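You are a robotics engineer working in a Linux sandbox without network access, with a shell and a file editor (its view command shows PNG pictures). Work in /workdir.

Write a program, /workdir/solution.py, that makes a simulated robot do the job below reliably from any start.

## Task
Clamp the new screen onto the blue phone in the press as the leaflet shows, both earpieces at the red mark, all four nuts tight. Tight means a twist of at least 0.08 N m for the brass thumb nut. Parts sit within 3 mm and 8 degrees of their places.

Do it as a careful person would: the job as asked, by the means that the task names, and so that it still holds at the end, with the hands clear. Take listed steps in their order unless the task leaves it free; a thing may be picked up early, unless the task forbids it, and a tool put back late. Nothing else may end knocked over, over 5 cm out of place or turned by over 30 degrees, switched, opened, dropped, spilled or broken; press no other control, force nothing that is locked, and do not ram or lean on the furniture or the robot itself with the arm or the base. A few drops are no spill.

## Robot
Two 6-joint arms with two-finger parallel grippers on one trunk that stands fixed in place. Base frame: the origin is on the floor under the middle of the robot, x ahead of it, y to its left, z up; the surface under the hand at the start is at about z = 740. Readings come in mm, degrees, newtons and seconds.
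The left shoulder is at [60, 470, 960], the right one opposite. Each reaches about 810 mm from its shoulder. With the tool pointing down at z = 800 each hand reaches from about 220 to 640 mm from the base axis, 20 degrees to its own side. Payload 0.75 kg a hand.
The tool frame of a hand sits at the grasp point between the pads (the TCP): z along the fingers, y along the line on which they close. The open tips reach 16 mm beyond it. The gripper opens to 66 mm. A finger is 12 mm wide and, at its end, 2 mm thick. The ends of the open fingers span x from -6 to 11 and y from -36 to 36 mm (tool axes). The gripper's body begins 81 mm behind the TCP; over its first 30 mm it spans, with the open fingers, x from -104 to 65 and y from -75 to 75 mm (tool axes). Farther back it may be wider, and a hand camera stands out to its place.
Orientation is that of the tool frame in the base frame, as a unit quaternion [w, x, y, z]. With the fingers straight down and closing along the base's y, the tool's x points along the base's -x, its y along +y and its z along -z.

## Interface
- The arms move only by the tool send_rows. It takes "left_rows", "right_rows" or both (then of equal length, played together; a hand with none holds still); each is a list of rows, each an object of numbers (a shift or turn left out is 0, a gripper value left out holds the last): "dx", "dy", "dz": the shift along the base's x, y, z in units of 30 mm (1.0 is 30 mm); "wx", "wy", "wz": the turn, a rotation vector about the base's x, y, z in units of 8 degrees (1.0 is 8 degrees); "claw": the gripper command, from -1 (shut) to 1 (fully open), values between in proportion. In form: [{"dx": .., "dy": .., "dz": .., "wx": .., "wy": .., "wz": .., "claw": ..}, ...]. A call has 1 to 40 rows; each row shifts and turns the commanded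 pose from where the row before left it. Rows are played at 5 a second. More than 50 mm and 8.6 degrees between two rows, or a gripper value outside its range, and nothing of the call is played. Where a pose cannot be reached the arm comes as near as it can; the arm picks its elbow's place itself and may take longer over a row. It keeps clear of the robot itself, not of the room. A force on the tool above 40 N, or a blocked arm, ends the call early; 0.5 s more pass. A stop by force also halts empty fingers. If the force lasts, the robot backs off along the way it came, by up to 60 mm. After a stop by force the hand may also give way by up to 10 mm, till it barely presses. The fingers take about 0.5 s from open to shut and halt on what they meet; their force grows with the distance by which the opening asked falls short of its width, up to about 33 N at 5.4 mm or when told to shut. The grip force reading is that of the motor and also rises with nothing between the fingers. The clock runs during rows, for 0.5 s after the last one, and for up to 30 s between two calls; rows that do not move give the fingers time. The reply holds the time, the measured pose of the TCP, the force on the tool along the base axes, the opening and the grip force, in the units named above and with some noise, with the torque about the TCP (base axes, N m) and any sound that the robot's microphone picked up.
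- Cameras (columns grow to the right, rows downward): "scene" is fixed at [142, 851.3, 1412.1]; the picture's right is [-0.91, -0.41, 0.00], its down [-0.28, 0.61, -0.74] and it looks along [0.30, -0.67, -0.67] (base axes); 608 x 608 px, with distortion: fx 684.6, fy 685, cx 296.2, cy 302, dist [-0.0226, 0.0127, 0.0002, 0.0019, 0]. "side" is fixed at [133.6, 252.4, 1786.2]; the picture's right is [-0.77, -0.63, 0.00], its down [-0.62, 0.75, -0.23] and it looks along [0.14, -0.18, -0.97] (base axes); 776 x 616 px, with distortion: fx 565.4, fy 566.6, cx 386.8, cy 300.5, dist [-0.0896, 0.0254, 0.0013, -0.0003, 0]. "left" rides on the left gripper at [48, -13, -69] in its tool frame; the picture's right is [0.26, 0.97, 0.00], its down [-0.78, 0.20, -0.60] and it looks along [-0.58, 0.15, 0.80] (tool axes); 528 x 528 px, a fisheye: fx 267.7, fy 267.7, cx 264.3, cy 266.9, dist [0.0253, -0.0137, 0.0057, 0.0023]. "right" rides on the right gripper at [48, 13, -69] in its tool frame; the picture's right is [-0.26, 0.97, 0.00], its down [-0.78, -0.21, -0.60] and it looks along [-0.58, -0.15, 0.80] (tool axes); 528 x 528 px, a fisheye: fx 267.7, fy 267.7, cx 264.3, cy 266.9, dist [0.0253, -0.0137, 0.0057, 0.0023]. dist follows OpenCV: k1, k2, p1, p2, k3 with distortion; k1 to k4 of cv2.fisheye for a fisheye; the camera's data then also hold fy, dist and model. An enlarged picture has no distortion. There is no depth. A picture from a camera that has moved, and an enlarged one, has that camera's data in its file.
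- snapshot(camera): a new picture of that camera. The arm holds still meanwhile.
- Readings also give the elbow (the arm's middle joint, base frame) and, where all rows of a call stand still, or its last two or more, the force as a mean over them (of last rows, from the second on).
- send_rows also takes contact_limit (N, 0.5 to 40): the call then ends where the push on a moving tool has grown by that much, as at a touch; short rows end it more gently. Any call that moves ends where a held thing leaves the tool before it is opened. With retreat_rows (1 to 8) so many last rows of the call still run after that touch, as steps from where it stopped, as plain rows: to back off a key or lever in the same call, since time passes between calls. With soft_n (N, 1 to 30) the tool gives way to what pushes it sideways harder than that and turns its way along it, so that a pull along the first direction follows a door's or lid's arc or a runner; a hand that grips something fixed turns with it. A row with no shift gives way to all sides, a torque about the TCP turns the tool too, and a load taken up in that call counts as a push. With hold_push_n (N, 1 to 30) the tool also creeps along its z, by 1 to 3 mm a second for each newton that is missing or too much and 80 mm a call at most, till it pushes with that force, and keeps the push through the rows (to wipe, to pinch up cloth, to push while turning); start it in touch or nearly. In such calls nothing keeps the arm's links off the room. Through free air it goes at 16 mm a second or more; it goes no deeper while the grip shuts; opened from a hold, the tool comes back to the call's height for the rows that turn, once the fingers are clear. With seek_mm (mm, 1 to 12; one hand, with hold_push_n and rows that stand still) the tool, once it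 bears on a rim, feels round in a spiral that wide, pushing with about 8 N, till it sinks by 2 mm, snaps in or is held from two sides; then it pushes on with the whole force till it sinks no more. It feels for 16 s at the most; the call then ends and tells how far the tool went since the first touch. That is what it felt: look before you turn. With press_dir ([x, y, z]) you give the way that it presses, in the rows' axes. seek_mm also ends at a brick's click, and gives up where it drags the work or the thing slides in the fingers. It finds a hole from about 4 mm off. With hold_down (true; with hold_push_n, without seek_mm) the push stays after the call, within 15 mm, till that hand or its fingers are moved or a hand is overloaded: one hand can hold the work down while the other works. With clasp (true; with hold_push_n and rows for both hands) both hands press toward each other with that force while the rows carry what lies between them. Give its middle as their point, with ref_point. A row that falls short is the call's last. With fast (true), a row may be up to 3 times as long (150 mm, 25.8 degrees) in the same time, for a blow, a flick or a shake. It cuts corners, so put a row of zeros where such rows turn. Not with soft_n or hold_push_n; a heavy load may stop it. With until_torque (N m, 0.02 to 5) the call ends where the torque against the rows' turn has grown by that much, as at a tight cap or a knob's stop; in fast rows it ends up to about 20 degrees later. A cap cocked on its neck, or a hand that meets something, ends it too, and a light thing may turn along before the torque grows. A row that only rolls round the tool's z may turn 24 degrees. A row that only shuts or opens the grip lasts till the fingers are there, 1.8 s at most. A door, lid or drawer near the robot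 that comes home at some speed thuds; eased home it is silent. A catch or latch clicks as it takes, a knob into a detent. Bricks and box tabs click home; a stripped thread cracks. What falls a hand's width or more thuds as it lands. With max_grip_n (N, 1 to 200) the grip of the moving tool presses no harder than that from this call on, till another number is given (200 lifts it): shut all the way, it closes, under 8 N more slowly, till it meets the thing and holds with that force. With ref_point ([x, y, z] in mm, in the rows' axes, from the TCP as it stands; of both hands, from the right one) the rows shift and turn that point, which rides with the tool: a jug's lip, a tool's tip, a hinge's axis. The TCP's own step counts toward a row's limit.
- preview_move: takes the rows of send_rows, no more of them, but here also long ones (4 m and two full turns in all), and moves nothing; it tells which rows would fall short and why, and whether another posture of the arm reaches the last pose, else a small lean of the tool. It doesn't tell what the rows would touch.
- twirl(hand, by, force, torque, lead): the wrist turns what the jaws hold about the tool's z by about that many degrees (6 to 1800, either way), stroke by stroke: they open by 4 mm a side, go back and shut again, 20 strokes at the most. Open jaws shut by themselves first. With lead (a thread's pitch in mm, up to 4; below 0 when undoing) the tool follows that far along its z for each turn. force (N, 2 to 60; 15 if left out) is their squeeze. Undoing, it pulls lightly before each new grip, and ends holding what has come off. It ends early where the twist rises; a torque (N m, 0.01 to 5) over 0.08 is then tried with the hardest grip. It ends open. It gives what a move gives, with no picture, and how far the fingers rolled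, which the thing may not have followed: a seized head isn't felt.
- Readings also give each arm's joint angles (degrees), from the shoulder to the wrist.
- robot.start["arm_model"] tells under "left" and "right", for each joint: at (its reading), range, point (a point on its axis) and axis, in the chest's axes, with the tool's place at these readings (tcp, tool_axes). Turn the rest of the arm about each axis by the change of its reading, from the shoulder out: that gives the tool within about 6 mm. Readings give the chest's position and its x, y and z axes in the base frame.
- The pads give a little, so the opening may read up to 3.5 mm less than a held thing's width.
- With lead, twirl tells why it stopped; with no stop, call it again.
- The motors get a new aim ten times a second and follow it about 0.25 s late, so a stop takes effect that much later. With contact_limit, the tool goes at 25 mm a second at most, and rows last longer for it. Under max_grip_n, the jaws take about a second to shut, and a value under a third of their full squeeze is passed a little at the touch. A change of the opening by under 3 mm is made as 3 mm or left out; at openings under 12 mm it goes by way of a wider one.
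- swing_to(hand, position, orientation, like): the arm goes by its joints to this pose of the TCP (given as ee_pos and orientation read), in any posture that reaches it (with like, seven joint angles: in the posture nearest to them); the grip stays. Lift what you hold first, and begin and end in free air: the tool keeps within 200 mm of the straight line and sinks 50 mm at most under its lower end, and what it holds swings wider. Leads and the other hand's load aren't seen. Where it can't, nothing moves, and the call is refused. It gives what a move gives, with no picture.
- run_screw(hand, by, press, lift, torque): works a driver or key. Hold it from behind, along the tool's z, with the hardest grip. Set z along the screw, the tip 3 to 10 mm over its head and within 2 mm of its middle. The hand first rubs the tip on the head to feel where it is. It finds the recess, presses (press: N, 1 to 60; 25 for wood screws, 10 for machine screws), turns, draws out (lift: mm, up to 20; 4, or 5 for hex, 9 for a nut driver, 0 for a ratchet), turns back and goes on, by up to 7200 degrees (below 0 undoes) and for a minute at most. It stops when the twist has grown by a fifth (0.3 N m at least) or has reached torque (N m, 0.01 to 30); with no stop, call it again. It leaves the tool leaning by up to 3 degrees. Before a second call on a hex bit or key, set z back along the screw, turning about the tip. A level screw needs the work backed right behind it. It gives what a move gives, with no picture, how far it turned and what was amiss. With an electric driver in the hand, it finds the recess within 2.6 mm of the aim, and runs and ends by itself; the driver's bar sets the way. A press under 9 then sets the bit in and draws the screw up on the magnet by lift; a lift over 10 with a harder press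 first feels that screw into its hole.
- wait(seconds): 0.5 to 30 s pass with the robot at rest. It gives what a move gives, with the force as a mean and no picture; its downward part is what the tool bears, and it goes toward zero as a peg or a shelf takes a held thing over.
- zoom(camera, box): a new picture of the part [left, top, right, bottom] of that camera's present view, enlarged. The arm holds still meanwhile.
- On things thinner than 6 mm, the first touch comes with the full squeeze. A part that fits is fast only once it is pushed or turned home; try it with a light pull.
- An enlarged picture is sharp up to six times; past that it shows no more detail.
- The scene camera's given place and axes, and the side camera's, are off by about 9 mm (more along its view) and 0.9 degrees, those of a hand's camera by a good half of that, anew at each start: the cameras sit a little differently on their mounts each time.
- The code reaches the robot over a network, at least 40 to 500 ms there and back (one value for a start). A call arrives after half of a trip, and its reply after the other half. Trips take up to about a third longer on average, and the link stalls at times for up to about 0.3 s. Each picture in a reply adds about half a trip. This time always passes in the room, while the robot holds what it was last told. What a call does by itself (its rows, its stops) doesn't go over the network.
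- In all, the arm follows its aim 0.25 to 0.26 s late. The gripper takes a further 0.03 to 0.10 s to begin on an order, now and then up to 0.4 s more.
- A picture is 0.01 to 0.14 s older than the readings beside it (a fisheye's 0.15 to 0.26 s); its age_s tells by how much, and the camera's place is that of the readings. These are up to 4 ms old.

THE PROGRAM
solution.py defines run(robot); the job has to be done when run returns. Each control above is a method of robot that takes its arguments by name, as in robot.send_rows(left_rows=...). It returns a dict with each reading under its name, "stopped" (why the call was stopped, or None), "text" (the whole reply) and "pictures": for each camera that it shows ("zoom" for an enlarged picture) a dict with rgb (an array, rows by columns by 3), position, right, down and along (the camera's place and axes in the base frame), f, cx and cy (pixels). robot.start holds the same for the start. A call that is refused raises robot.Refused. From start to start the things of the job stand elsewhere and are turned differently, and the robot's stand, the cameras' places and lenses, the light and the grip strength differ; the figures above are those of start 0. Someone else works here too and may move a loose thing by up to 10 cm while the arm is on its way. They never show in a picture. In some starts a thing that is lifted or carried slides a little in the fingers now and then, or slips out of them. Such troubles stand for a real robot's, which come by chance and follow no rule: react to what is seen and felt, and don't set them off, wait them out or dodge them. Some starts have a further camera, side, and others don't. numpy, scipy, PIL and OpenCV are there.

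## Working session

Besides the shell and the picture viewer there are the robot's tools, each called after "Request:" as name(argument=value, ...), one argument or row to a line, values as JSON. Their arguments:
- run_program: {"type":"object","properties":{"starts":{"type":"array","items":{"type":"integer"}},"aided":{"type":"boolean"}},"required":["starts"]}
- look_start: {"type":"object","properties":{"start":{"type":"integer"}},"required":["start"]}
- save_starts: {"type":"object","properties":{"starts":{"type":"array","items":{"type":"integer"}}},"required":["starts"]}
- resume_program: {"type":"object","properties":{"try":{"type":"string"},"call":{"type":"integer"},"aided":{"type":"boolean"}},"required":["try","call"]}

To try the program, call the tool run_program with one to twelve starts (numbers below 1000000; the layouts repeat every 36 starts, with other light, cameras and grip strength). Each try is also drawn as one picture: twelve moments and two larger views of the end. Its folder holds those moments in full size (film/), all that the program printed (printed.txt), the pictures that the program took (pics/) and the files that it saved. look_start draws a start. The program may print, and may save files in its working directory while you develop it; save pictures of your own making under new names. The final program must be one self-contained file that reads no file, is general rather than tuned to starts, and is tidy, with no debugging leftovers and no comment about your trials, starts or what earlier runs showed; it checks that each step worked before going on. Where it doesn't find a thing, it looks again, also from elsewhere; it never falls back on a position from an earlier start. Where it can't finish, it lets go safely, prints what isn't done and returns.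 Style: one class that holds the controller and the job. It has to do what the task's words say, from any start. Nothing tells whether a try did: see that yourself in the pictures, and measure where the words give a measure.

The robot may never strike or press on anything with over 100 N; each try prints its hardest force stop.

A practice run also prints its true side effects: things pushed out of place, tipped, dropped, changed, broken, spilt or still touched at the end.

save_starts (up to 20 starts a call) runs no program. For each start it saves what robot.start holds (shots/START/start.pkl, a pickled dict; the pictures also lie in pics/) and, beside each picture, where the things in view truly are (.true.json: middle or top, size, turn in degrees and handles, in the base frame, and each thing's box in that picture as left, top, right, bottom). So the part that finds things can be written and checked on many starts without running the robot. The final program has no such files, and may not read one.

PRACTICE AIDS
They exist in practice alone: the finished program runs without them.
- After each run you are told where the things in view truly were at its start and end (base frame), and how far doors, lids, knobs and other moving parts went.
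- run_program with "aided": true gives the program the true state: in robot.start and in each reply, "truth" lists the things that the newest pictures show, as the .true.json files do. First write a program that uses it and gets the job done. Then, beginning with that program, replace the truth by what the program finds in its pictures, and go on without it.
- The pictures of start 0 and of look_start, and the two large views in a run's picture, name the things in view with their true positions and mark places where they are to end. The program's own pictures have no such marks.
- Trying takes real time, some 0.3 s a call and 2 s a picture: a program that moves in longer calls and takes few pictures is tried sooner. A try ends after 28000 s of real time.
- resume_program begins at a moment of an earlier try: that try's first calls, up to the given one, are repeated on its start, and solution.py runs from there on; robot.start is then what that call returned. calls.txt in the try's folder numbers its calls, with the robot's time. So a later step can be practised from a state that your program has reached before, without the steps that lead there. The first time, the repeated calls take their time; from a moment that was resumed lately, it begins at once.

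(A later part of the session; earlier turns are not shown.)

```bash
cd /workdir; cat src/c_look.py src/d_find.py src/e_plan.py
```

```text
    # ------------------------------------------------------------------ looking

    def camera(self, hand):
        return self.tool(hand) @ hand.mount

    def look(self, hand):
        pic = self.robot.snapshot(camera=hand.side)['pictures'][hand.side]
        if hand.cast is None:
            hand.lens, hand.cast = pic, colour_cast(pic)
        return balance(pic, hand.cast)

    def close_up(self, hand, points, margin=10):
        """An enlarged picture of the region round these points."""
        pixels = project(hand.lens, carry(inv(self.camera(hand)), points))
        size = hand.lens['rgb'].shape[0]
        low, high = np.clip(pixels.min(0), 0, size), np.clip(pixels.max(0), 0, size)
        half = np.clip((high - low).max() / 2 + margin, 45, 190)
        middle = np.clip((low + high) / 2, half, size - half)
        frame = [int(v) for v in (*(middle - half), *(middle + half))]
        return balance(self.robot.zoom(camera=hand.side, box=frame)['pictures']['zoom'], hand.cast)

    def measure(self, hand, pic, shape, guess, spread, others=(), span=3):
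        """Fit a shape whose outline may be off by span from a guess; place is where it is found.

        spread is how far the guess may be off, along and about level axes at its heading.
        """
        camera = self.camera(hand)
        others = [([solid(layers(*finger(self.opening(hand), sign))) for sign in (-1, 1)], inv(hand.mount)),
                  *((other.kind.shape, inv(camera) @ other.pose) for other in others)]
        weights = np.kron(np.eye(2), (turn(z=-heading(guess)) @ guess)[:3, :3]) / np.array(spread)[:, None]
        seen = fit(pic, shape, inv(camera) @ guess, weights.T @ weights, others, [less for less in SPANS if less <= span])
        seen.place = camera @ seen.pose
        return seen

    def viewpoints(self, hand, point, distances, leans):
        """Poses of the tool, clear of all on the table, from which its camera has a free sight of a point."""
        for distance, lean, yaw in product(distances, leans, range(-180, 180, 30)):
            for toward in np.radians(np.arange(0, 360, 45) if lean else [0]):
                direction = np.cos(toward), np.sin(toward), -1 / np.tan(np.radians(max(lean, 1e-6)))
                pose = shift(*point) @ pointing(np.array(direction), yaw) @ shift(*-MOUNT[hand.side][:3, 3] - distance * SIGHT)
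                if pose[2, 3] > PRESS_TOP + 90 and 200 < pose[0, 3] < point[0] + 30 and self.reaches(hand, pose, 8):
                    yield pose

    def view(self, hand, spot, distance=270, yaw=0, leans=(0, 14, 28, 40)):
        """Point the hand's camera at a spot on the table, at the first lean that the arm can; tell whether it can."""
        for lean in leans:
            views = list(self.viewpoints(hand, (*spot, TABLE), [distance], [lean]))
            if views:
                self.travel(hand, min(views, key=lambda pose: np.linalg.norm(gap(pose, turn(z=yaw) @ DOWN)[3:])), still=2)
                return True
        return False

    # ------------------------------------------------------------------ calibrating

    def load(self, pose):
        """The things in the press, if that stands at this pose."""
        return [Record(kind=thing.kind, pose=pose @ thing.slot) for thing in self.things if thing.slot is not None]

    def sight_press(self, hand, error):
        """Measure the press, which may be off by error, and keep the sighting for the calibration."""
        pic = self.look(hand)
        guesses = self.stands[-1:] + [guess for _, guess in search(pic, self.camera(hand), PRESS, PRESS_TOP, 3.5)]
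        spread = np.array([3, 3, 3, 1, 1, 1]) * error / 3
        fits = [self.measure(hand, pic, PRESS.shape, guess, spread, self.load(guess), error) for guess in guesses]
        best = max(fits, key=lambda seen: seen.hits, default=None)
        if best is None or best.share < 0.55 or best.hits < 60:
            return False
        if not self.stands or self.things:
            self.note_press(best.place)
        blur = np.linalg.inv(best.info) + np.diag(np.square([0.2, 0.2, 0.25, 0.15, 0.15, 0.08]))
        self.sightings.append(Record(hand=hand, joints=self.joints(hand) - hand.offsets, pose=best.pose,
                                     weight=np.linalg.cholesky(np.linalg.inv(blur)).T, stand=len(self.stands) - 1))
        self.calibrate()
        return True

    def note_press(self, place):
        """Give the press a new stand if it is seen well away from its last one."""
        place = level(*place[:2, 3], PRESS_TOP, heading(place))
        if not self.stands or np.abs(gap(place, self.stands[-1]) / [4, 4, 1, 1, 1, 2.5]).max() > 1:
            self.stands.append(place)
            self.calibrate()

    def calibrate(self):
        """Fit the joints' offsets, the cameras' mounts and each stand of the press to all sightings."""
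        def misses(values):
            arms, stands = values[:24].reshape(2, 12), values[24:].reshape(-1, 3)
            rows = [(arms / [1.5, 1, 1, 3, 3, 3, 4, 4, 10, 0.5, 0.5, 0.5]).ravel() / 1.5, (values[24:] - start[24:]) / 50]
            for seen in self.sightings:
                side, arm, (x, y, yaw) = seen.hand.side, arms[self.hands.index(seen.hand)], stands[seen.stand]
                camera = chain(side, seen.joints + arm[:6])[0] @ MOUNT[side] @ untwist(arm[6:])
                rows.append(seen.weight @ twist(inv(camera @ seen.pose) @ level(x, y, PRESS_TOP, yaw)))
            return np.concatenate(rows)

        start = np.concatenate([np.r_[hand.offsets, twist(inv(MOUNT[hand.side]) @ hand.mount)] for hand in self.hands]
                               + [(*stand[:2, 3], heading(stand)) for stand in self.stands])
        values = least_squares(misses, start, loss='soft_l1', f_scale=2, max_nfev=12, ftol=1e-4).x
        for hand, arm in zip(self.hands, values[:24].reshape(2, 12)):
            hand.offsets, hand.mount = arm[:6], MOUNT[hand.side] @ untwist(arm[6:])
        self.stands = [level(x, y, PRESS_TOP, yaw) for x, y, yaw in values[24:].reshape(-1, 3)]
        self.press.pose = self.stands[-1]
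        for thing in self.things:
            if thing.slot is not None:
                thing.pose = self.press.pose @ thing.slot

    def find_press(self, hand):
        spots = [stand[:2, 3] for stand in self.stands[-1:]] + [(460, 60), (460, -60), (380, 160), (380, -160), (560, 0)]
        if not any(self.view(hand, spot) and self.sight_press(hand, 15) for spot in spots):
            raise Trouble(f'the {hand.side} camera does not find the press')

    def study_press(self, hand, count):
        """Find the press, and sight it from postures that are as unlike each other as can be."""
        self.find_press(hand)
        views = list(self.viewpoints(hand, self.press.pose[:3, 3], (200, 260), (0, 14, 28)))
        if len(views) < 20:
            views += self.viewpoints(hand, self.press.pose[:3, 3], (200, 260, 320), (40, 50))
        postures = np.array([joints_for(hand.side, pose) for pose in views]) * POSTURE
        tried = [self.joints(hand) * POSTURE]
        for _ in range(3 * count):
            k = np.linalg.norm(postures[:, None] - tried, axis=2).min(1).argmax()
            tried.append(postures[k])
            if self.reaches(hand, views[k]):
                self.travel(hand, views[k], still=2)
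                count -= self.sight_press(hand, 12 if len(tried) < 5 else 6)
            if not count:
                return
        raise Trouble(f'the {hand.side} camera does not see the press well enough')

    # ------------------------------------------------------------------ finding

    def missing(self):
        return [kind for kind in PARTS if sum(thing.kind is kind for thing in self.things) < kind.count]

    def scan(self, spot, yaw):
        """Look at a spot; note where the table is bare, and return what may be the missing parts."""
        hand = self.hands[int(spot[1] < 0)]
        self.call_on(hand)
        if not self.view(hand, spot, yaw=yaw):
            return []
        pic, camera, found = self.look(hand), self.camera(hand), []
        near = np.linalg.norm(GRID - camera[:3, 3], axis=2) < 400
        self.bare |= near & coloured(top_view(pic, camera, GRID), BARE)
        occupied = covered([self.press, *self.trays, *self.things])
        for kind in self.missing():
            if self.trays and kind.rests:
                found += [Record(kind=kind, pose=pose, merit=score, slot=None, eye=camera[:3, 3])
                          for score, pose in blobs(pic, camera, kind, self.all_of(kind))]
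            for rest in LEDGES[:3] if self.trays else (kind.rest,):
                for score, guess in search(pic, camera, kind, rest, 2 if kind in FLATS else 1.5):
                    piled = bool(self.trays) and (footprint(kind, guess) & occupied).any()
                    if piled or rest == (TABLE if self.trays else kind.rest):
                        spread = [3, 3, 10, 8, 8, 4] if piled else [3, 3, 1.5, 0.5, 0.5, 4]
                        seen = self.measure(hand, pic, kind.shape, guess, spread, span=6 if piled else 3)
                        pose = seen.place if piled else level(*seen.place[:2, 3], rest, heading(seen.place))
                        found.append(Record(kind=kind, pose=pose, merit=score * seen.share, slot=None, eye=camera[:3, 3]))
        return found

    def is_new(self, thing):
        """Whether a find is none of the known things; only a part that has fallen lies on others."""
        if not self.trays:
            return (footprint(thing.kind, thing.pose) & covered([self.press, *self.things])).sum() <= 5
        sight = unit(thing.pose[:3, 3] - thing.eye)
        return thing.pose[2, 3] > TABLE - 4 and all(
            np.linalg.norm(np.cross(other.pose[:3, 3] - thing.eye, sight)) > 14
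            for other in self.things if other.slot is None or other.kind not in FLATS)

    def inspect(self, thing, yaw):
        """Take a close, slanting look at what may be a fallen small part, to tell whether it is and how it lies."""
        kind, hand, eye = thing.kind, self.hands[int(thing.pose[1, 3] < 0)], thing.eye
        sight, occupied = unit(centroid(kind, thing.pose) - eye), covered([self.press, *self.trays, *self.things])
        spots = [np.r_[(eye + sight * (height + kind.height / 2 - eye[2]) / sight[2])[:2], height] for height in LEDGES]
        spots = [spot for spot in spots if spot[2] == TABLE or (footprint(kind, shift(*spot), 10) & occupied).any()]
        thing.merit = 0.0
        self.call_on(hand)
        if not self.view(hand, spots[0][:2], 210, yaw, (28, 40, 14)):
            return
        pic = self.close_up(hand, np.vstack([spot + prism(rect(25, 25), 0, 20) for spot in spots]))
        camera = self.camera(hand)
        for spot in spots:
            for guess in match(pic, camera, kind, spot, self.all_of(kind)):
                free = spot[2] == TABLE and not (footprint(kind, guess.pose) & occupied).any()
                seen = self.measure(hand, pic, kind.whole, guess.pose, [2, 2, 2, 3, 3, 3] if free else [4, 4, 4, 8, 8, 8],
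                                    self.neighbours(thing, guess.pose), 2 if free else 3)
                astray = 0 if free else np.linalg.norm(np.cross(centroid(kind, seen.place) - eye, sight))
                share = min(seen.share, 1.25 * seen.hits / len(outline(kind.whole, seen.pose).points))
                merit = 0.7 * share + 0.3 * guess.score - 0.02 * max(0, astray - 8)
                if merit > thing.merit:
                    base = seen.place @ inv(guess.rest)
                    thing.pose = level(*base[:2, 3], TABLE, heading(base)) @ guess.rest if free else seen.place
                    thing.merit, thing.eye = merit, camera[:3, 3]

    def sift(self, finds, yaw):
        """The first of these finds that proves to be the missing small part."""
        tried = []
        for thing in sorted(finds, key=lambda thing: -thing.merit):
            if len(tried) < 4 and self.is_new(thing) and all(apart(thing.pose, pose) > 25 for pose in tried):
                tried.append(thing.pose)
                self.inspect(thing, yaw)
                if thing.merit > 0.62 and self.is_new(thing):
                    return [thing]
        return []

    def find_parts(self, last_seen=None):
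        """Look for the missing parts, first where one was last seen, then all round the press."""
        x, y, _ = self.stands[0][:3, 3]
        around = [(max(270, x + dx), y + dy) for dx, dy in
                  ((-150, 110), (-150, 310), (50, 310), (50, 110), (50, -110), (50, -310), (-150, -310), (-150, -110))]
        rounds = [] if last_seen is None else [([last_seen[:2, 3]], yaw) for yaw in (0, 80, -80)]
        found = []
        for spots, yaw in rounds + [(sorted(around, key=lambda spot: spot[1] < 0), yaw) for yaw in (0, 60, -60)]:
            fresh = [thing for spot in spots for thing in self.scan(spot, yaw)]
            found += self.sift(fresh, yaw) if self.trays and self.missing()[0].rests else fresh
            for thing in sorted(found, key=lambda thing: (PARTS.index(thing.kind), -thing.merit)):
                if thing.merit > 0.55 and thing.kind in self.missing()[:1] and self.is_new(thing):
                    self.things.append(thing)
            if not self.missing():
                self.trays = self.trays or [Record(kind=TRAY, pose=thing.pose) for thing in self.things
                                            if thing.kind in FLATS]
                self.bare |= covered([self.press, *self.trays, *self.things], 15)
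                return
        raise Trouble(f'a {self.missing()[0].name} is not to be found')

    def find_again(self, thing, last_seen):
        self.things = [other for other in self.things if other is not thing]
        self.find_parts(last_seen)
        return self.things[-1]

    # ------------------------------------------------------------------ planning

    def table(self):
        """The cells of the grid that are known to be table."""
        known = cv2.morphologyEx(np.uint8(self.bare), cv2.MORPH_CLOSE, np.ones((3, 3)))
        return cv2.morphologyEx(known, cv2.MORPH_OPEN, np.ones((7, 7))) > 0

    def clearance(self, thing, pose, grip):
        """How far the hand, open for a thing at this pose, stays from the table and all that stands round it."""
        points, room = hand_points(min(WIDEST, thing.kind.width + 14)), 9.0
        margins = 0.07 * (TIP - points[:, 2]) - 3
        points = carry(pose @ grip, points)
        if (points[:, 2] < TABLE + margins).any():
            return 0.0
        points[:, 2] = np.maximum(points[:, 2], 6 + (underside(thing.kind, pose) if thing.kind.rests else pose[2, 3]))
        for other in [self.press, *self.trays, *self.things]:
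            if other is not thing and apart(other.pose, pose) < 220:
                local = carry(inv(other.pose), points)
                for body in other.kind.shape:
                    near = local[((local > body.points.min(0) - 9) & (local < body.points.max(0) + 9)).all(1)]
                    if body.opaque and len(near):
                        room = min(room, (near @ body.planes[:, :3].T + body.planes[:, 3]).max(1).min())
        return room

    def upright(self, kind):
        return {(hand, grip): grip.cost for hand in self.hands for grip in kind.grips if not grip.lean}

    def holds(self, thing, pose, ways=None, lifting=False):
        """The cost of each way, a hand and a grip, in which a thing can be lifted from a pose or laid there."""
        costs = {}
        for hand, grip in product(self.hands, thing.kind.grips) if ways is None else ways:
            held, tool = (pose, grip.pose) if lifting else (shift(z=max(0, -grip.tips)) @ pose, grip.laid)
            if all(self.reaches(hand, shift(z=z) @ held @ tool, 5) for z in (0, 50)):
                room, joints = self.clearance(thing, held, tool), joints_for(hand.side, held @ tool)
                strain = max(0, 45 - joints[2]) + max(0, 35 - joints[4]) + max(0, abs(joints[5]) - 140) / 3
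                doubt = 30 * lifting * max(0, self.failures[thing.kind.name, hand, grip.style] - 1)
                if room > 1:
                    costs[hand, grip] = grip.cost + 5 * max(0, 6 - room) + strain + doubt
        return costs

    def lifts(self, thing, pose):
        """The cost of each way to lift a thing, however it lies."""
        grips = list(turning_grips(thing.kind, pose)) if tumbled(thing.kind, pose) else thing.kind.grips
        return self.holds(thing, pose, product(self.hands, grips), lifting=True)

    def free_places(self, thing, near, keep_off, rest, step):
        """Poses on the bare table with room for a thing, and their detours; the nearest to a point first."""
        others = [self.press, *self.trays, *(other for other in self.things if other is not thing)]
        free = self.table() & ~covered(others) & ~keep_off
        spots = GRID[::3, ::3][(free & (GRID[..., 0] < self.stands[0][0, 3]))[::3, ::3]]
        distances = np.linalg.norm(spots[:, :2] - near, axis=1)
        for k, yaw in product(np.argsort(distances), range(0, 360, step)):
            pose = level(*spots[k], yaw) @ rest
            if free[footprint(thing.kind, pose, 12)].all():
                yield pose, distances[k] - distances.min()

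    def rightings(self, thing, keep_off):
        """Moves that stand a tumbled part upright, or else lay it where it can be turned further."""
        first, moves = self.lifts(thing, thing.pose), []
        for way in sorted(first, key=first.get)[:6]:
            hand, grip = way
            places = islice(self.free_places(thing, (350, -200 * SIDE[hand.side]), keep_off, grip.rest, 30), 0, 1500, 5)
            options = ((pose, cost) for pose, _ in places for cost in self.holds(thing, pose, [way]).values())
            for pose, cost in islice(options, 16):
                later = min(self.lifts(thing, pose).values(), default=400)
                moves.append(Record(thing=thing, way=way, goal=pose, slot=None, cost=first[way] + cost + later))
        return moves

    def stopovers(self, thing, onward, keep_off=np.False_):
        """Moves that lay a thing on the table, where it can be taken up again in one of the onward ways."""
        def varied(costs):
            best = {(way[0], way[1].style): way for way in sorted(costs, key=costs.get, reverse=True)}
            return {way: costs[way] for way in best.values()}

        if tumbled(thing.kind, thing.pose):
            return self.rightings(thing, keep_off)
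        first, onward, moves = varied(self.lifts(thing, thing.pose)), varied(onward), []
        one_arm = {hand for hand, _ in first} & {hand for hand, _ in onward}
        near, step = thing.pose[:2, 3] if one_arm else (150, 0), 30 if thing.kind.symmetry else 360
        for pose, detour in self.free_places(thing, near, keep_off, np.eye(4), step) if first else ():
            later = [cost + onward[way] for way, cost in self.holds(thing, pose, onward, lifting=True).items()]
            moves += [Record(thing=thing, way=way, goal=pose, slot=None,
                             cost=40 + cost + first[way] + min(later) + detour / 20)
                      for way, cost in (self.holds(thing, pose, first) if later else {}).items()]
            if len(moves) > 300:
                break
        return moves

    def in_the_way(self, area):
        return [thing for thing in self.things if thing.slot is None and (footprint(thing.kind, thing.pose) & area).any()]

    def moves_out_of(self, area, spared=None):
        """Moves that take a loose thing out of an area of the table."""
        keep_off = cv2.dilate(np.uint8(area), np.ones((9, 9))) > 0
        choices = (self.stopovers(thing, self.upright(thing.kind), keep_off) for thing in self.in_the_way(area)
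                   if thing is not spared)
        return next(filter(None, choices), [])

    def make_room(self, thing, onward):
        """Moves that let the hand get at a thing, and clear a place for its stopover."""
        hemmed = footprint(thing.kind, thing.pose, 45) & (not self.lifts(thing, thing.pose))
        everything = self.things
        self.things = [other for other in everything if other is thing or other.slot is not None or other.kind in FLATS]
        areas = [footprint(thing.kind, move.goal, 35) | hemmed for move in self.stopovers(thing, onward)]
        self.things = everything
        return self.moves_out_of(min(areas, key=lambda area: len(self.in_the_way(area))), thing) if areas else []

    def free_slots(self, kind):
        taken = [thing.slot for thing in self.things if thing.kind is kind and thing.slot is not None]
        return [slot for place in places(kind) for slot in place if all(apart(slot, other) > 20 for other in taken)]

    def plan(self, kind):
        """The best next move for getting one more thing of a kind into the press."""
        slots = self.free_slots(kind)
        loose = [thing for thing in self.things if thing.kind is kind and thing.slot is None]
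        ways = self.upright(kind) if kind is NUT else None
        ends = [self.holds(loose[0], self.press.pose @ slot, ways) for slot in slots]
        onward = {way: min(end.get(way, 999) for end in ends) for way in set().union(*ends)}
        fallen, moves = [thing for thing in loose if tumbled(kind, thing.pose)], []
        loose = fallen or loose
        for thing in () if fallen else loose:
            starts = self.holds(thing, thing.pose, onward, lifting=True)
            choice = len({hand for hand, _ in starts})
            moves += [Record(thing=thing, way=way, slot=slot, cost=starts[way] + end[way] + 10 * choice)
                      for slot, end in zip(slots, ends) for way in starts.keys() & end]
        for search_for in (self.stopovers, self.make_room):
            for thing in loose:
                if onward and min((move.cost for move in moves), default=999) > (85 if search_for == self.stopovers else 900):
                    moves += search_for(thing, onward)
        if not moves:
            raise Trouble(f'there is no way to get the {kind.name} into the press')
        return min(moves, key=lambda move: move.cost)

    def awkwardness(self, pose):
        """How badly the arms would have to stretch, for the nuts and the flat parts, with the press at a pose."""
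        def stretch(point, shoulder):
            return np.hypot(*(point - shoulder)[:2]) - 570

        cost = 0.0
        for post in carry(pose, layers((POST * CORNERS, 0))):
            beyond = min(stretch(post, shoulder) for shoulder in SHOULDER.values())
            cost += 0.5 * max(0, beyond) + 3 * max(0, beyond - 12)
        for thing in self.things:
            if thing.kind in (PHONE, SCREEN) and thing.slot is None:
                wrist = carry(pose, [(36 if thing.kind is PHONE else 64) * -np.sign(pose[0, 0]), 0, 0])
                cost += np.interp(stretch(wrist, SHOULDER['left' if thing.pose[1, 3] > pose[1, 3] else 'right']),
                                  [0, 12, 28, 200], [0, 5, 40, 70])
        return cost

    def displacement(self, pose):
        """How badly the press at a pose is out of its own place."""
        away, turned = apart(pose, self.stands[0]), abs(wrap(heading(pose) - heading(self.stands[0])))
        return away / 4 + 3 * max(0, away - 36) + 3 * max(0, turned - 18)

    def plan_pulls(self, handles, badness):
        """The series of pulls at these things that lessens the badness of the press's pose at the least cost."""
        room = CELL * cv2.distanceTransform(np.uint8(self.table() & ~covered(self.trays)), cv2.DIST_L2, 3)
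        rim, hitches = layers((np.vstack([rect(88, 68), rect(88, 23), rect(30, 68)]), 0)), {}
        for thing in handles:
            for grip in thing.kind.grips:
                local = inv(self.press.pose) @ thing.pose
                if abs(grip.lean) < 25 and self.clearance(thing, thing.pose, grip.pose) > 2:
                    hitches.setdefault(tuple(carry(local, grip.point) * [1, 1, 0]), []).append((thing, grip, local @ grip.pose))

        def crowding(pose):
            cells = np.clip(np.rint((carry(pose, rim) - GRID[0, 0])[:, :2] / CELL).astype(int), 0, np.array(room.shape) - 1)
            return 2 * np.maximum(0, 12 - room[tuple(cells.T)]).sum() + max(0, abs(wrap(heading(pose) - heading(self.stands[0]))) - 15)

        def manned(option):
            ways = sorted(product(self.hands, hitches[option.hitch]), 
                          key=lambda way: way[1][1].cost + 40 * abs((option.path[0] @ way[1][2])[:2, 0] @ option.way))
            for hand, (thing, grip, tool) in ways:
                if all(self.reaches(hand, shift(z=z) @ pose @ tool, 15) for pose in option.path[::len(option.path) - 1] for z in (0, 50)):
                    option.pulls = option.pulls + [Record(hand=hand, thing=thing, grip=grip, path=option.path)]
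                    return True
            return False

        best = Record(pulls=[], path=[self.press.pose], spent=0.0, cost=badness(self.press.pose))
        beam = [best]
        for _ in range(4):
            options = []
            for before, hitch, way, length in product(beam, hitches, disc(1, count=16), (20, 40, 65)):
                path = tow(before.path[-1], np.array(hitch), length * way)
                spent = before.spent + 8 + length / 30 + max(0, max(map(crowding, path[1::2] + path[-1:])) - crowding(path[0]))
                options.append(Record(pulls=before.pulls, hitch=hitch, way=way, path=path, spent=spent, cost=spent + badness(path[-1])))
            beam = list(islice(filter(manned, sorted(options, key=lambda option: option.cost)), 10))
            best = min([best, *beam], key=lambda option: option.cost)
        return best.pulls
```

```bash
cd /workdir; cat src/f_handle.py src/g_job.py
```

```text
    # ------------------------------------------------------------------ handling

    def neighbours(self, thing, pose):
        """The things that may hide a part of one at this pose."""
        return [other for other in [self.press, *self.things] if other is not thing
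                and apart(other.pose, pose) < (45 if {other.kind.name, thing.kind.name} <= {STOP.name, NUT.name} else 110)]

    def picture_of(self, hand, kind, pose, margin):
        if kind is STOP or kind is NUT:
            return self.close_up(hand, carry(pose, kind.points), margin)
        return self.look(hand)

    def locate(self, hand, thing, error=5.0):
        """Look for a thing near where it is believed to lie; tell whether it is there."""
        kind, pic = thing.kind, self.picture_of(hand, thing.kind, thing.pose, 10 + 2 * error)
        loose = [1, 0.4, 0.4] if tilt(thing.pose) < 0.01 else [2, 2, 2] if underside(kind, thing.pose) < TABLE + 0.01 else [6] * 3
        seen = self.measure(hand, pic, shape_at(kind, thing.pose), thing.pose, [error, error, *loose, error],
                            self.neighbours(thing, thing.pose), error)
        if seen.share < (0.35 if kind is PRESS else 0.5):
            return False
        thing.pose = seen.place if tilt(seen.place) > 3 else level(*seen.place[:3, 3], heading(seen.place))
        return True

    def held_at(self, hand):
        return self.tool(hand) @ hand.hold

    def check_hold(self, hand, error=2.0):
        """Measure how the held thing sits in the fingers."""
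        kind, guess = hand.held.kind, self.held_at(hand)
        pic, fits = self.picture_of(hand, kind, guess, 30), {}
        for doubt in error, 1, 9:
            lean = 0.7 if kind is NUT and doubt < 9 else 1.5 * doubt
            spread = [doubt, 1.5, doubt, 1, lean, 1] if kind in FLATS else [doubt, doubt, doubt, lean, lean, doubt]
            seen = self.measure(hand, pic, shape_at(kind, hand.held.pose), guess, spread, span=1.5 * doubt)
            fits[seen] = seen.share - 0.02 * doubt
            if doubt == error and seen.share > 0.75:
                break
        seen = max(fits, key=fits.get)
        if seen.share < (0.25 if kind is PLATE else 0.5) or self.opening(hand) < kind.width - 4:
            raise Trouble(f'the {kind.name} has slipped')
        hand.hold = hand.mount @ seen.pose
        hand.held.pose = self.held_at(hand)

    def straddle(self, hand, thing, grip):
        """Find a thing from close above, and bring the open fingers down round it."""
        kind = thing.kind
        self.call_on(hand)
        self.set_jaws(hand, WIDEST)
        self.travel(hand, shift(z=40) @ thing.pose @ grip.pose, still=2)
        if not self.locate(hand, thing):
            raise Trouble(f'the {kind.name} is not where it was')
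        if kind.width + 14 < WIDEST:
            self.set_jaws(hand, kind.width + 14)
        goal = thing.pose @ grip.pose
        above = shift(z=kind.height + 4 - grip.tips) @ goal
        self.go(hand, above)
        self.settle(hand, above @ TIPS, TIPS, across=1.5, up=3, yaw=1.5, lean=1.5, tries=5)
        self.go(hand, goal, speed=10)
        self.settle(hand, goal @ TIPS, TIPS, across=1.0, up=1.2, yaw=0.8, tries=6)
        if kind.height - grip.tips < 4:
            self.lower(hand, TIPS, 2.5)

    def grasp(self, hand, kind):
        self.shut_jaws(hand, 14 if kind in (GREEN_PAD, BEZEL, SCREEN, YELLOW_PAD) else 200)
        if not -4 < self.opening(hand) - kind.width < (5 if kind is STOP else 2):
            raise Trouble(f'the fingers have missed the {kind.name}')

    def pick(self, hand, thing, grip):
        self.straddle(hand, thing, grip)
        self.grasp(hand, thing.kind)
        hand.held, hand.origin = thing, self.tool(hand)
        hold = inv(hand.origin @ TIPS) @ thing.pose
        hand.hold = TIPS @ turn(*np.degrees(hold[1, 2] * np.cross([0, 1, 0], hold[:3, 2]))) @ hold
        self.go(hand, shift(z=35) @ hand.origin, speed=10, still=2)
        self.check_hold(hand, 3)

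    def steer(self, hand, *poses, speed=4):
        """Move the held thing through these poses, also where it touches."""
        self.go(hand, *(pose @ inv(hand.hold) for pose in poses), speed=speed, touching=True)

    def let_go(self, hand):
        """Open the fingers a little, and rise straight up."""
        self.set_jaws(hand, self.opening(hand) + 10)
        hand.held = None
        self.go(hand, self.within_reach(hand, shift(z=50) @ self.tool(hand)), speed=15, still=2)

    def set_down(self, hand, tool):
        """Leave the held thing where the tool is at this pose; it comes to rest between the fingers."""
        self.travel(hand, shift(z=20) @ tool)
        self.go(hand, tool, speed=5, touching=True)
        self.relax(hand)
        self.set_jaws(hand, self.opening(hand) + 5)
        self.play(hand, [{}] * 6)
        self.let_go(hand)

    def overhang(self, hand):
        """How far the fingertips reach below the held thing."""
        return max(0.0, -(inv(hand.hold) @ TIPS)[2, 3])

    def height(self, hand, slot):
        return self.held_at(hand)[2, 3] - slot[2, 3]

    def wiggle(self, hand, radius, sink=0.0):
        """Let the aim of the held thing circle and sink."""
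        arc = np.linspace(0, 4 * np.pi, 13)
        path = np.c_[radius * np.sin(arc / 4) * np.cos(arc), radius * np.sin(arc / 4) * np.sin(arc), -sink * arc / arc[-1]]
        self.ease(hand, hand.hold, *np.diff(path, axis=0), speed=5)

    def slip_on(self, hand, slot, entry):
        """Lower the held thing over the pegs or posts whose tips stand entry above its slot."""
        sunk, loose = max(entry - 4, 1.4), 1 if hand.held.kind is NUT else 2
        for attempt in range(8):
            above = shift(*0.2 * attempt * np.array([np.cos(2.4 * attempt), np.sin(2.4 * attempt)]), entry + 3.5) @ slot
            self.go(hand, shift(z=8) @ above @ inv(hand.hold), above @ inv(hand.hold), speed=6)
            self.settle(hand, above, hand.hold, 0.6, 1.5, 0.5 if hand.held.kind.symmetry else 9)
            self.lower(hand, hand.hold, self.height(hand, slot) - entry + min(8, entry + 1))
            if self.height(hand, slot) > sunk:
                self.ease(hand, hand.hold, (*gap(self.held_at(hand), slot)[:2], 0))
                self.wiggle(hand, 2 + loose / 2, 2)
            if self.height(hand, slot) < sunk:
                self.wiggle(hand, 1, self.height(hand, slot) + loose)
            self.check_hold(hand)
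            held = self.held_at(hand)
            if self.height(hand, slot) < sunk and apart(held, slot) < 4 and tilt(held) < 4.5 * loose:
                return
        raise Trouble(f'the {hand.held.kind.name} does not go on')

    def dip(self, hand, slot, rim):
        """Dip one long edge of the held part between the stops, slide it to them, lower it and level it."""
        inward, side = np.sign(carry(inv(slot), SHOULDER[hand.side])[:2])
        edge, first, bottom = shift(y=29 * side), min(4, rim), rim - self.overhang(hand)

        def dipped(y, depth, roll):
            return slot @ shift(0.3 * inward, side * y, rim - depth) @ turn(x=-side * roll) @ inv(edge)

        self.go(hand, *(dipped(19, depth, 12) @ inv(hand.hold) for depth in (-20, -6)), speed=8)
        self.settle(hand, dipped(19, -6, 12) @ edge, hand.hold @ edge, 0.8, 2, 0.5)
        self.steer(hand, dipped(19, first, 12), *(dipped(30.5, first, roll) for roll in (12, 8, 5)))
        self.settle(hand, dipped(30, first, 5) @ edge, hand.hold @ edge, 0.5, 1.5, 0.5, tries=8)
        depth = np.clip(bottom, first, 12)
        self.lower(hand, hand.hold, depth - first)
        self.steer(hand, dipped(29.5, depth, 0), dipped(29, bottom + 0.5, 0), speed=3)

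    def lay_in(self, hand, slot):
        """Lay the held part between the stops; where an end stays on top of them, try again farther from it."""
        rim = self.press.pose[2, 3] + STOP.height - slot[2, 3]
        for _ in range(3):
            self.dip(hand, slot, rim)
            for _ in range(3):
                self.check_hold(hand)
                corners = carry(inv(slot) @ self.held_at(hand), layers((rect(60, 27), 0)))
                if corners[:, 2].max() < max(1.2, min(rim - 2, self.overhang(hand) + 5)):
                    return
                away = -unit(corners[:, 2] @ np.sign(corners[:, :2]))
                self.ease(hand, hand.hold, (*gap(self.held_at(hand), slot @ shift(*2 * away))[:2], 0))
                self.wiggle(hand, 2.5, 1)
            self.check_hold(hand)
            self.steer(hand, shift(z=rim + 8) @ self.held_at(hand))
            slot = slot @ shift(*1.2 * away)
        raise Trouble(f'the {hand.held.kind.name} does not go between the stops')

    def wound(self, hand):
        """How far the wrist is rolled clockwise."""
        return SIDE[hand.side] * hand.aim[5]

    def spin(self, hand, nut):
        """Give a gripped nut that is still far from its seat a whole stroke at once."""
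        left = nut.slot[2, 3] - THREAD_END - PITCH * STROKE / 180
        try:
            self.roll(hand, STROKE - self.wound(hand), until_torque=0.05)
        except Trouble:
            left = PITCH
        nut.slot = level(*nut.slot[:2, 3], THREAD_END + left)

    def knurl(self, hand, nut):
        """The angle at which the teeth of the gripped nut stand in the fingers."""
        pic = self.picture_of(hand, NUT, nut.pose, 15)
        seen = self.measure(hand, pic, NUT.shape, nut.pose, [2, 2, 1, 0.5, 0.5, 1], span=2)
        centred = inv(hand.mount) @ shift(*(hand.mount @ seen.pose)[:3, 3]) @ DOWN
        rings = [layers((disc(radius, count=360), NUT.height)) for radius in (10.3, 11.3, 11.6, 11.9)]
        colours = sample(pic['image'], project(pic, carry(centred, rings)))
        notches = np.linalg.norm(colours[1:] - colours[0], axis=2).sum(0)
        return np.angle(np.fft.rfft(notches)[TEETH], deg=True) / TEETH

    def wrench(self, hand, nut, friction):
        """Turn the gripped nut in steps; it is tight once it resists and stays behind the hardest grip."""
        twists, step, angle = [], SMALL_STEP, self.knurl(hand, nut)
        while self.wound(hand) < STROKE - 8 and self.opening(hand) > NUT.width - 2.5:
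            felt = self.roll(hand, step, still=1) - friction
            before, angle = angle, self.knurl(hand, nut)
            behind = (before - angle) % (360 / TEETH)
            self.log_step(hand, step, felt, behind)
            twists = twists + [felt] if step == SMALL_STEP and abs(behind - step) < 1.8 else []
            step = SMALL_STEP if abs(wrap(behind, 360 / TEETH)) > 1.8 or felt > 1.5 * TIGHT else BIG_STEP
            if len(twists) >= 3 and np.mean(twists[-3:]) > TIGHT:
                return True
        return False

    def centre(self, hand, nut, across):
        """Bring the tool's axis onto that of the straddled nut."""
        foot = self.tool(hand) @ shift(z=TIP + 3)
        self.settle(hand, shift(*gap(foot, nut.pose)[:3]) @ foot, shift(z=TIP + 3), across, 1.5, 5, 2, 4)

    def run_down(self, hand, nut):
        """Screw the straddled nut down till it is tight; the back strokes show the wrist's own friction."""
        friction = []
        for _ in range(12):
            self.set_jaws(hand, NUT.width + 24)
            self.centre(hand, nut, 3)
            friction.append(self.roll(hand, -STROKE - self.wound(hand)))
            if not self.locate(hand, nut, 3):
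                raise Trouble('the nut is not on its post')
            self.centre(hand, nut, 0.8)
            self.grasp(hand, NUT)
            if nut.slot[2, 3] > THREAD_END + 1.3 * PITCH:
                self.spin(hand, nut)
            elif self.wrench(hand, nut, np.median(friction)) and nut.pose[2, 3] < PRESS_TOP + THREAD_END + 3.5:
                return
            self.relax(hand)
        raise Trouble('the nut does not get tight')

    def pull(self, hand, path):
        """Drag the gripped press along a path, with a limited force that slants upward to ease the friction."""
        start, slack, done = self.tool(hand), hand.slack.copy(), 0
        tools, last = [pose @ inv(path[0]) @ start for pose in path], len(path) - 1
        step = gap(start, tools[-1])[:3] / last
        force, limit = 5 * unit(step[:2]), 14
        try:
            for ahead in range(2 * last + 10):
                goal = tools[int(np.clip(min(done + 1.6, 1 + ahead / 2), 1, last))]
                miss = gap(self.tool(hand), goal)
                force += 0.2 * miss[:2]
                force *= min(1, limit / np.linalg.norm(force))
                lift = 0.85 * np.linalg.norm(force) + miss[2]
                hand.slack = slack + GIVE * (np.r_[force, lift] @ self.rates(hand, TIPS)[:3])
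                self.go(hand, goal, speed=10, touching=True)
                limit = np.clip(limit + (27 - np.linalg.norm(self.now[hand.side + '_force'])) / 2, 2, 14)
                done = gap(start, self.tool(hand))[:3] @ step / (step @ step)
                if done > last - 0.4:
                    break
        finally:
            hand.slack = slack
            self.stands.append(path[int(np.clip(done + 0.5, 0, last))])
        self.go(hand, shift(z=start[2, 3] - self.tool(hand)[2, 3]) @ self.tool(hand), speed=10, touching=True)


    # ------------------------------------------------------------------ the job

    def aim_at(self, hand, slot):
        """Where a slot is as seen from close by, so that the arm's errors cancel."""
        others, pic = self.load(self.press.pose) + [hand.held] * bool(hand.held), self.look(hand)
        near, far = (self.measure(hand, pic, PRESS.shape, self.press.pose, [error, error, 1.5, 0.5, 0.5, error / 3],
                                  others, error) for error in (4, 9))
        seen = far if far.share > near.share + 0.15 else near
        if seen.share < 0.35:
            raise Trouble('the press is not where it was')
        self.note_press(seen.place)
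        return level(*seen.place[:3, 3], heading(seen.place)) @ slot

    def insert(self, hand, slot):
        """Put the held thing into its slot in the press, and see that it stays there."""
        thing, kind = hand.held, hand.held.kind
        entry = (PEG_TOP if kind is STOP else STOP.height + 12 if kind in FLATS else POST_TOP) - slot[2, 3]
        self.travel(hand, self.press.pose @ shift(z=entry + 14) @ slot @ inv(hand.hold), still=2)
        self.check_hold(hand, 4)
        goal = self.aim_at(hand, slot)
        if self.clearance(thing, self.press.pose @ shift(z=self.overhang(hand)) @ slot, inv(hand.hold)) < -1:
            raise Trouble(f'the {kind.name} sits askew in the fingers')
        if kind in FLATS:
            self.lay_in(hand, goal)
        else:
            self.slip_on(hand, goal, entry)
        self.let_go(hand)
        if not self.sits_in(hand, thing, slot, goal):
            raise Trouble(f'the {kind.name} is not in its place')

    def sits_in(self, hand, thing, slot, goal):
        """Tell whether a thing is seen in a slot, which lies at goal as this camera sees it; if so, note it."""
        before, thing.pose = thing.pose, goal
        seated = (self.locate(hand, thing) and thing.pose[2, 3] < goal[2, 3] + 3
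                  and apart(thing.pose, goal) < (2.5 if thing.kind in FLATS else 5))
        thing.pose, thing.slot = (self.press.pose @ slot, slot) if seated else (before, None)
        return seated

    def carry_out(self, move):
        (hand, grip), thing = move.way, move.thing
        fallen = tumbled(thing.kind, thing.pose)
        self.pick(hand, thing, grip)
        if move.slot is not None:
            self.insert(hand, move.slot)
            return
        tool = move.goal @ (grip.laid if fallen else inv(hand.hold))
        self.set_down(hand, shift(z=TABLE - min(underside(thing.kind, tool @ hand.hold), (tool @ TIPS)[2, 3])) @ tool)
        thing.pose = move.goal
        if fallen:
            self.find_again(thing, move.goal)

    def get_clear(self, hand):
        """Put back what the hand still holds, or else just let go."""
        self.relax(hand)
        if hand.held and self.opening(hand) > hand.held.kind.width - 4:
            self.set_down(hand, shift(z=2) @ hand.origin)
        else:
            self.let_go(hand)

    def recover(self, hand, thing):
        """Get clear after trouble, and find the press and the thing again."""
        held = hand.held
        self.get_clear(hand)
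        last_seen = self.tool(hand) if held else thing.pose
        self.set_jaws(hand, WIDEST)
        self.find_press(hand)
        if thing is self.press or thing.slot is not None and self.sits_in(hand, thing, thing.slot, self.aim_at(hand, thing.slot)):
            return
        found = self.find_again(thing, last_seen)
        for slot in self.free_slots(found.kind):
            miss = twist(inv(self.press.pose @ slot) @ found.pose) / [2.5, 2.5, 3, 3, 3, 4]
            if np.abs(miss[:2]).max() < 5 and tilt(found.pose) < 30 if found.kind is NUT else np.abs(miss).max() < 1:
                self.find_press(hand)
                self.sits_in(hand, found, slot, self.aim_at(hand, slot))
                return

    def attempt(self, hand, thing, step, *arguments):
        """Take a step in which a hand works on a thing; tell whether it has worked."""
        try:
            step(*arguments)
            return True
        except Trouble as trouble:
            print(f'{trouble}; looking again')
        try:
            self.recover(hand, thing)
        except Trouble as trouble:
            print(f'{trouble}; looking again')
            self.recover(hand, thing)
        return False

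    def make(self, move):
        hand, grip = move.way
        if not self.attempt(hand, move.thing, self.carry_out, move):
            self.failures[move.thing.kind.name, hand, grip.style] += 1

    def all_of(self, kind):
        return [thing for thing in self.things if thing.kind is kind]

    def fit_all(self, kind):
        """Get all things of a kind into the press."""
        for _ in range(10 * kind.count):
            if all(thing.slot is not None for thing in self.all_of(kind)):
                return
            self.make(self.plan(kind))
        raise Trouble(f'the {kind.name} cannot be fitted')

    def tighten(self, hand, nut, grip):
        self.straddle(hand, nut, grip)
        self.run_down(hand, nut)
        self.relax(hand)
        self.let_go(hand)
        nut.slot = level(*nut.slot[:2, 3], THREAD_END)
        nut.pose = self.press.pose @ nut.slot

    def loose_nuts(self):
        return [nut for nut in self.all_of(NUT) if nut.slot[2, 3] > THREAD_END]

    def tighten_all(self):
        for attempt in range(10):
            self.fit_all(NUT)
            if not self.loose_nuts():
                return
            nut = self.loose_nuts()[attempt % len(self.loose_nuts())]
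            costs = self.holds(nut, nut.pose, self.upright(NUT))
            if costs:
                hand, grip = min(costs, key=costs.get)
                self.attempt(hand, nut, self.tighten, hand, nut, grip)
        raise Trouble('not all nuts are tight')

    def tug(self, pull):
        self.straddle(pull.hand, pull.thing, pull.grip)
        self.grasp(pull.hand, pull.thing.kind)
        self.pull(pull.hand, pull.path)
        self.let_go(pull.hand)
        self.find_press(pull.hand)

    def shift_press(self, handles, badness):
        """Pull the press by these handles till its place is good enough, clearing its way first."""
        for _ in range(16):
            pulls = self.plan_pulls(handles, badness)
            if not pulls:
                return
            area = np.any([footprint(PRESS, pose, 15) for pull in pulls for pose in pull.path[1:]], axis=0)
            moves = self.moves_out_of(area)
            if moves:
                self.make(min(moves, key=lambda move: move.cost))
            else:
                self.attempt(pulls[0].hand, self.press, self.tug, pulls[0])

    def prepare(self):
        """Calibrate both arms on the press, find the parts, and bring the press within reach."""
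        for hand in self.hands:
            self.sync(hand)
        for hand in reversed(self.hands):
            self.call_on(hand)
            self.study_press(hand, 6)
        self.find_parts()
        self.shift_press([self.press], self.awkwardness)
        for hand in self.hands if apart(self.press.pose, self.stands[0]) > 80 else ():
            self.call_on(hand)
            self.study_press(hand, 3)

    def steps(self):
        return [('finding the press and the parts', self.prepare),
                *((f'fitting the {kind.name}' + 's' * (kind.count > 1), partial(self.fit_all, kind))
                  for kind in (STOP, *FLATS, BAR, NUT)),
                ('tightening the nuts', self.tighten_all),
                ('putting the press back', lambda: self.shift_press(self.all_of(BAR), self.displacement))]

    def work(self):
        steps = self.steps()
        try:
            while steps:
                steps[0][1]()
                steps.pop(0)
            print('The screen is clamped onto the phone, and all four nuts are tight.')
        except (Trouble, self.robot.Refused) as trouble:
            print(f"Stopped because {trouble}. Not done: {', '.join(name for name, _ in steps)}.")
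        for hand in self.hands:
            with suppress(Trouble, self.robot.Refused):
                if hand.held or self.tool(hand)[2, 3] < PRESS_TOP + POST_TOP + TIP + 10:
                    self.get_clear(hand)
                self.park(hand)


def run(robot):
    ScreenJob(robot).work()
```

```bash
cd /workdir; sed -n 348,378p src/a_head.py; cat dev/drives.py; cat dev/mk.sh; cat dev/build.py; ls runs | tail -30
```

```text
    radius = np.hypot(*np.mgrid[-34:35:2, -34:35:2])
    inside, around = radius < 8, (radius > 28) & (radius < 34)
    scores = cv2.filter2D(patches_of(pic, camera, kind, grid, others), -1, inside / inside.sum() - 2 * around / around.sum())
    return [(score, level(*grid[cell][:2], TABLE) @ resting(kind, np.eye(4))) for score, cell in peaks(scores, 3, 10)]


def match(pic, camera, kind, point, others):
    """For each way that a small part can lie, its poses near a point that best cover a patch of its colour."""
    grid, eye = level_grid(point, point[2], 45, 0.5), camera[:3, 3]
    patch = patches_of(pic, camera, kind, grid, others)
    for rest in kind.rests:
        found = []
        for yaw in range(0, 360, 15 if kind.symmetry or abs(rest[2, 2]) < 0.9 else 360):
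            inside = shadow(kind.whole, level(*point, yaw) @ rest, eye, grid)
            around = cv2.dilate(inside, np.ones((9, 9))) - inside
            score = cv2.filter2D(patch, -1, inside / inside.sum() - around / around.sum())
            cell = np.unravel_index(score.argmax(), score.shape)
            found.append(Record(score=score[cell], pose=level(*grid[cell], yaw) @ rest, rest=rest))
        yield from sorted(found, key=lambda guess: -guess.score)[:3]


def search(pic, camera, kind, rest, step):
    """Poses at the height rest where outline and colours of a kind of thing show, the best first."""
    grid = level_grid(camera[:2, 3], rest + kind.height, 290, step)
    image, rim = top_view(pic, camera, grid), outline(kind.shape, shift(z=5000) @ DOWN)
    keep = np.flatnonzero(np.abs(rim.points[:, 2] - kind.height) < 1.5)
    keep = keep[::max(1, len(keep) // 50)]
    radius = np.linalg.norm(rim.points[keep, :2], axis=1).max()
    margin = int(radius / step) + 2

    @cache
import pickle,glob,sys,numpy as np
sys.path.insert(0,'/workdir/dev')
from job import *
np.set_printoptions(precision=2,suppress=True,linewidth=220)
def drives(run):
    out=[]
    for p in sorted(glob.glob(f'/workdir/runs/{run}*/drives.pkl')):
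        f=open(p,'rb')
        while True:
            try: out.append(dict(pickle.load(f),run=p.split('/')[-2]))
            except EOFError: break
    return out
#!/bin/bash
# mk.sh [RUNDIR STATE [CALL]]
cd /workdir; python3 dev/build.py
if [ -n "$1" ]; then sed "s|#RESUME|j.resume('/workdir/runs/$1/$2.pkl',${3:-None})|" dev/full.py > solution.py; else cp dev/full.py solution.py; fi
import glob
src=''.join(open(f).read() for f in sorted(glob.glob('/workdir/src/[a-z]_*.py')))
open('/workdir/dev/job.py','w').write(src)
051_start42
051_start44
051_start45
051_start49
051_start52
051_start7
052_start10
052_start11
052_start12
052_start17
052_start4
052_start8
053_start1
053_start13
053_start16
053_start44
053_start53
053_start6
054_start39
054_start52
054_start72
054_start73
054_start76
054_start77
054_start78
054_start80
054_start82
054_start83
054_start86
054_start89
```

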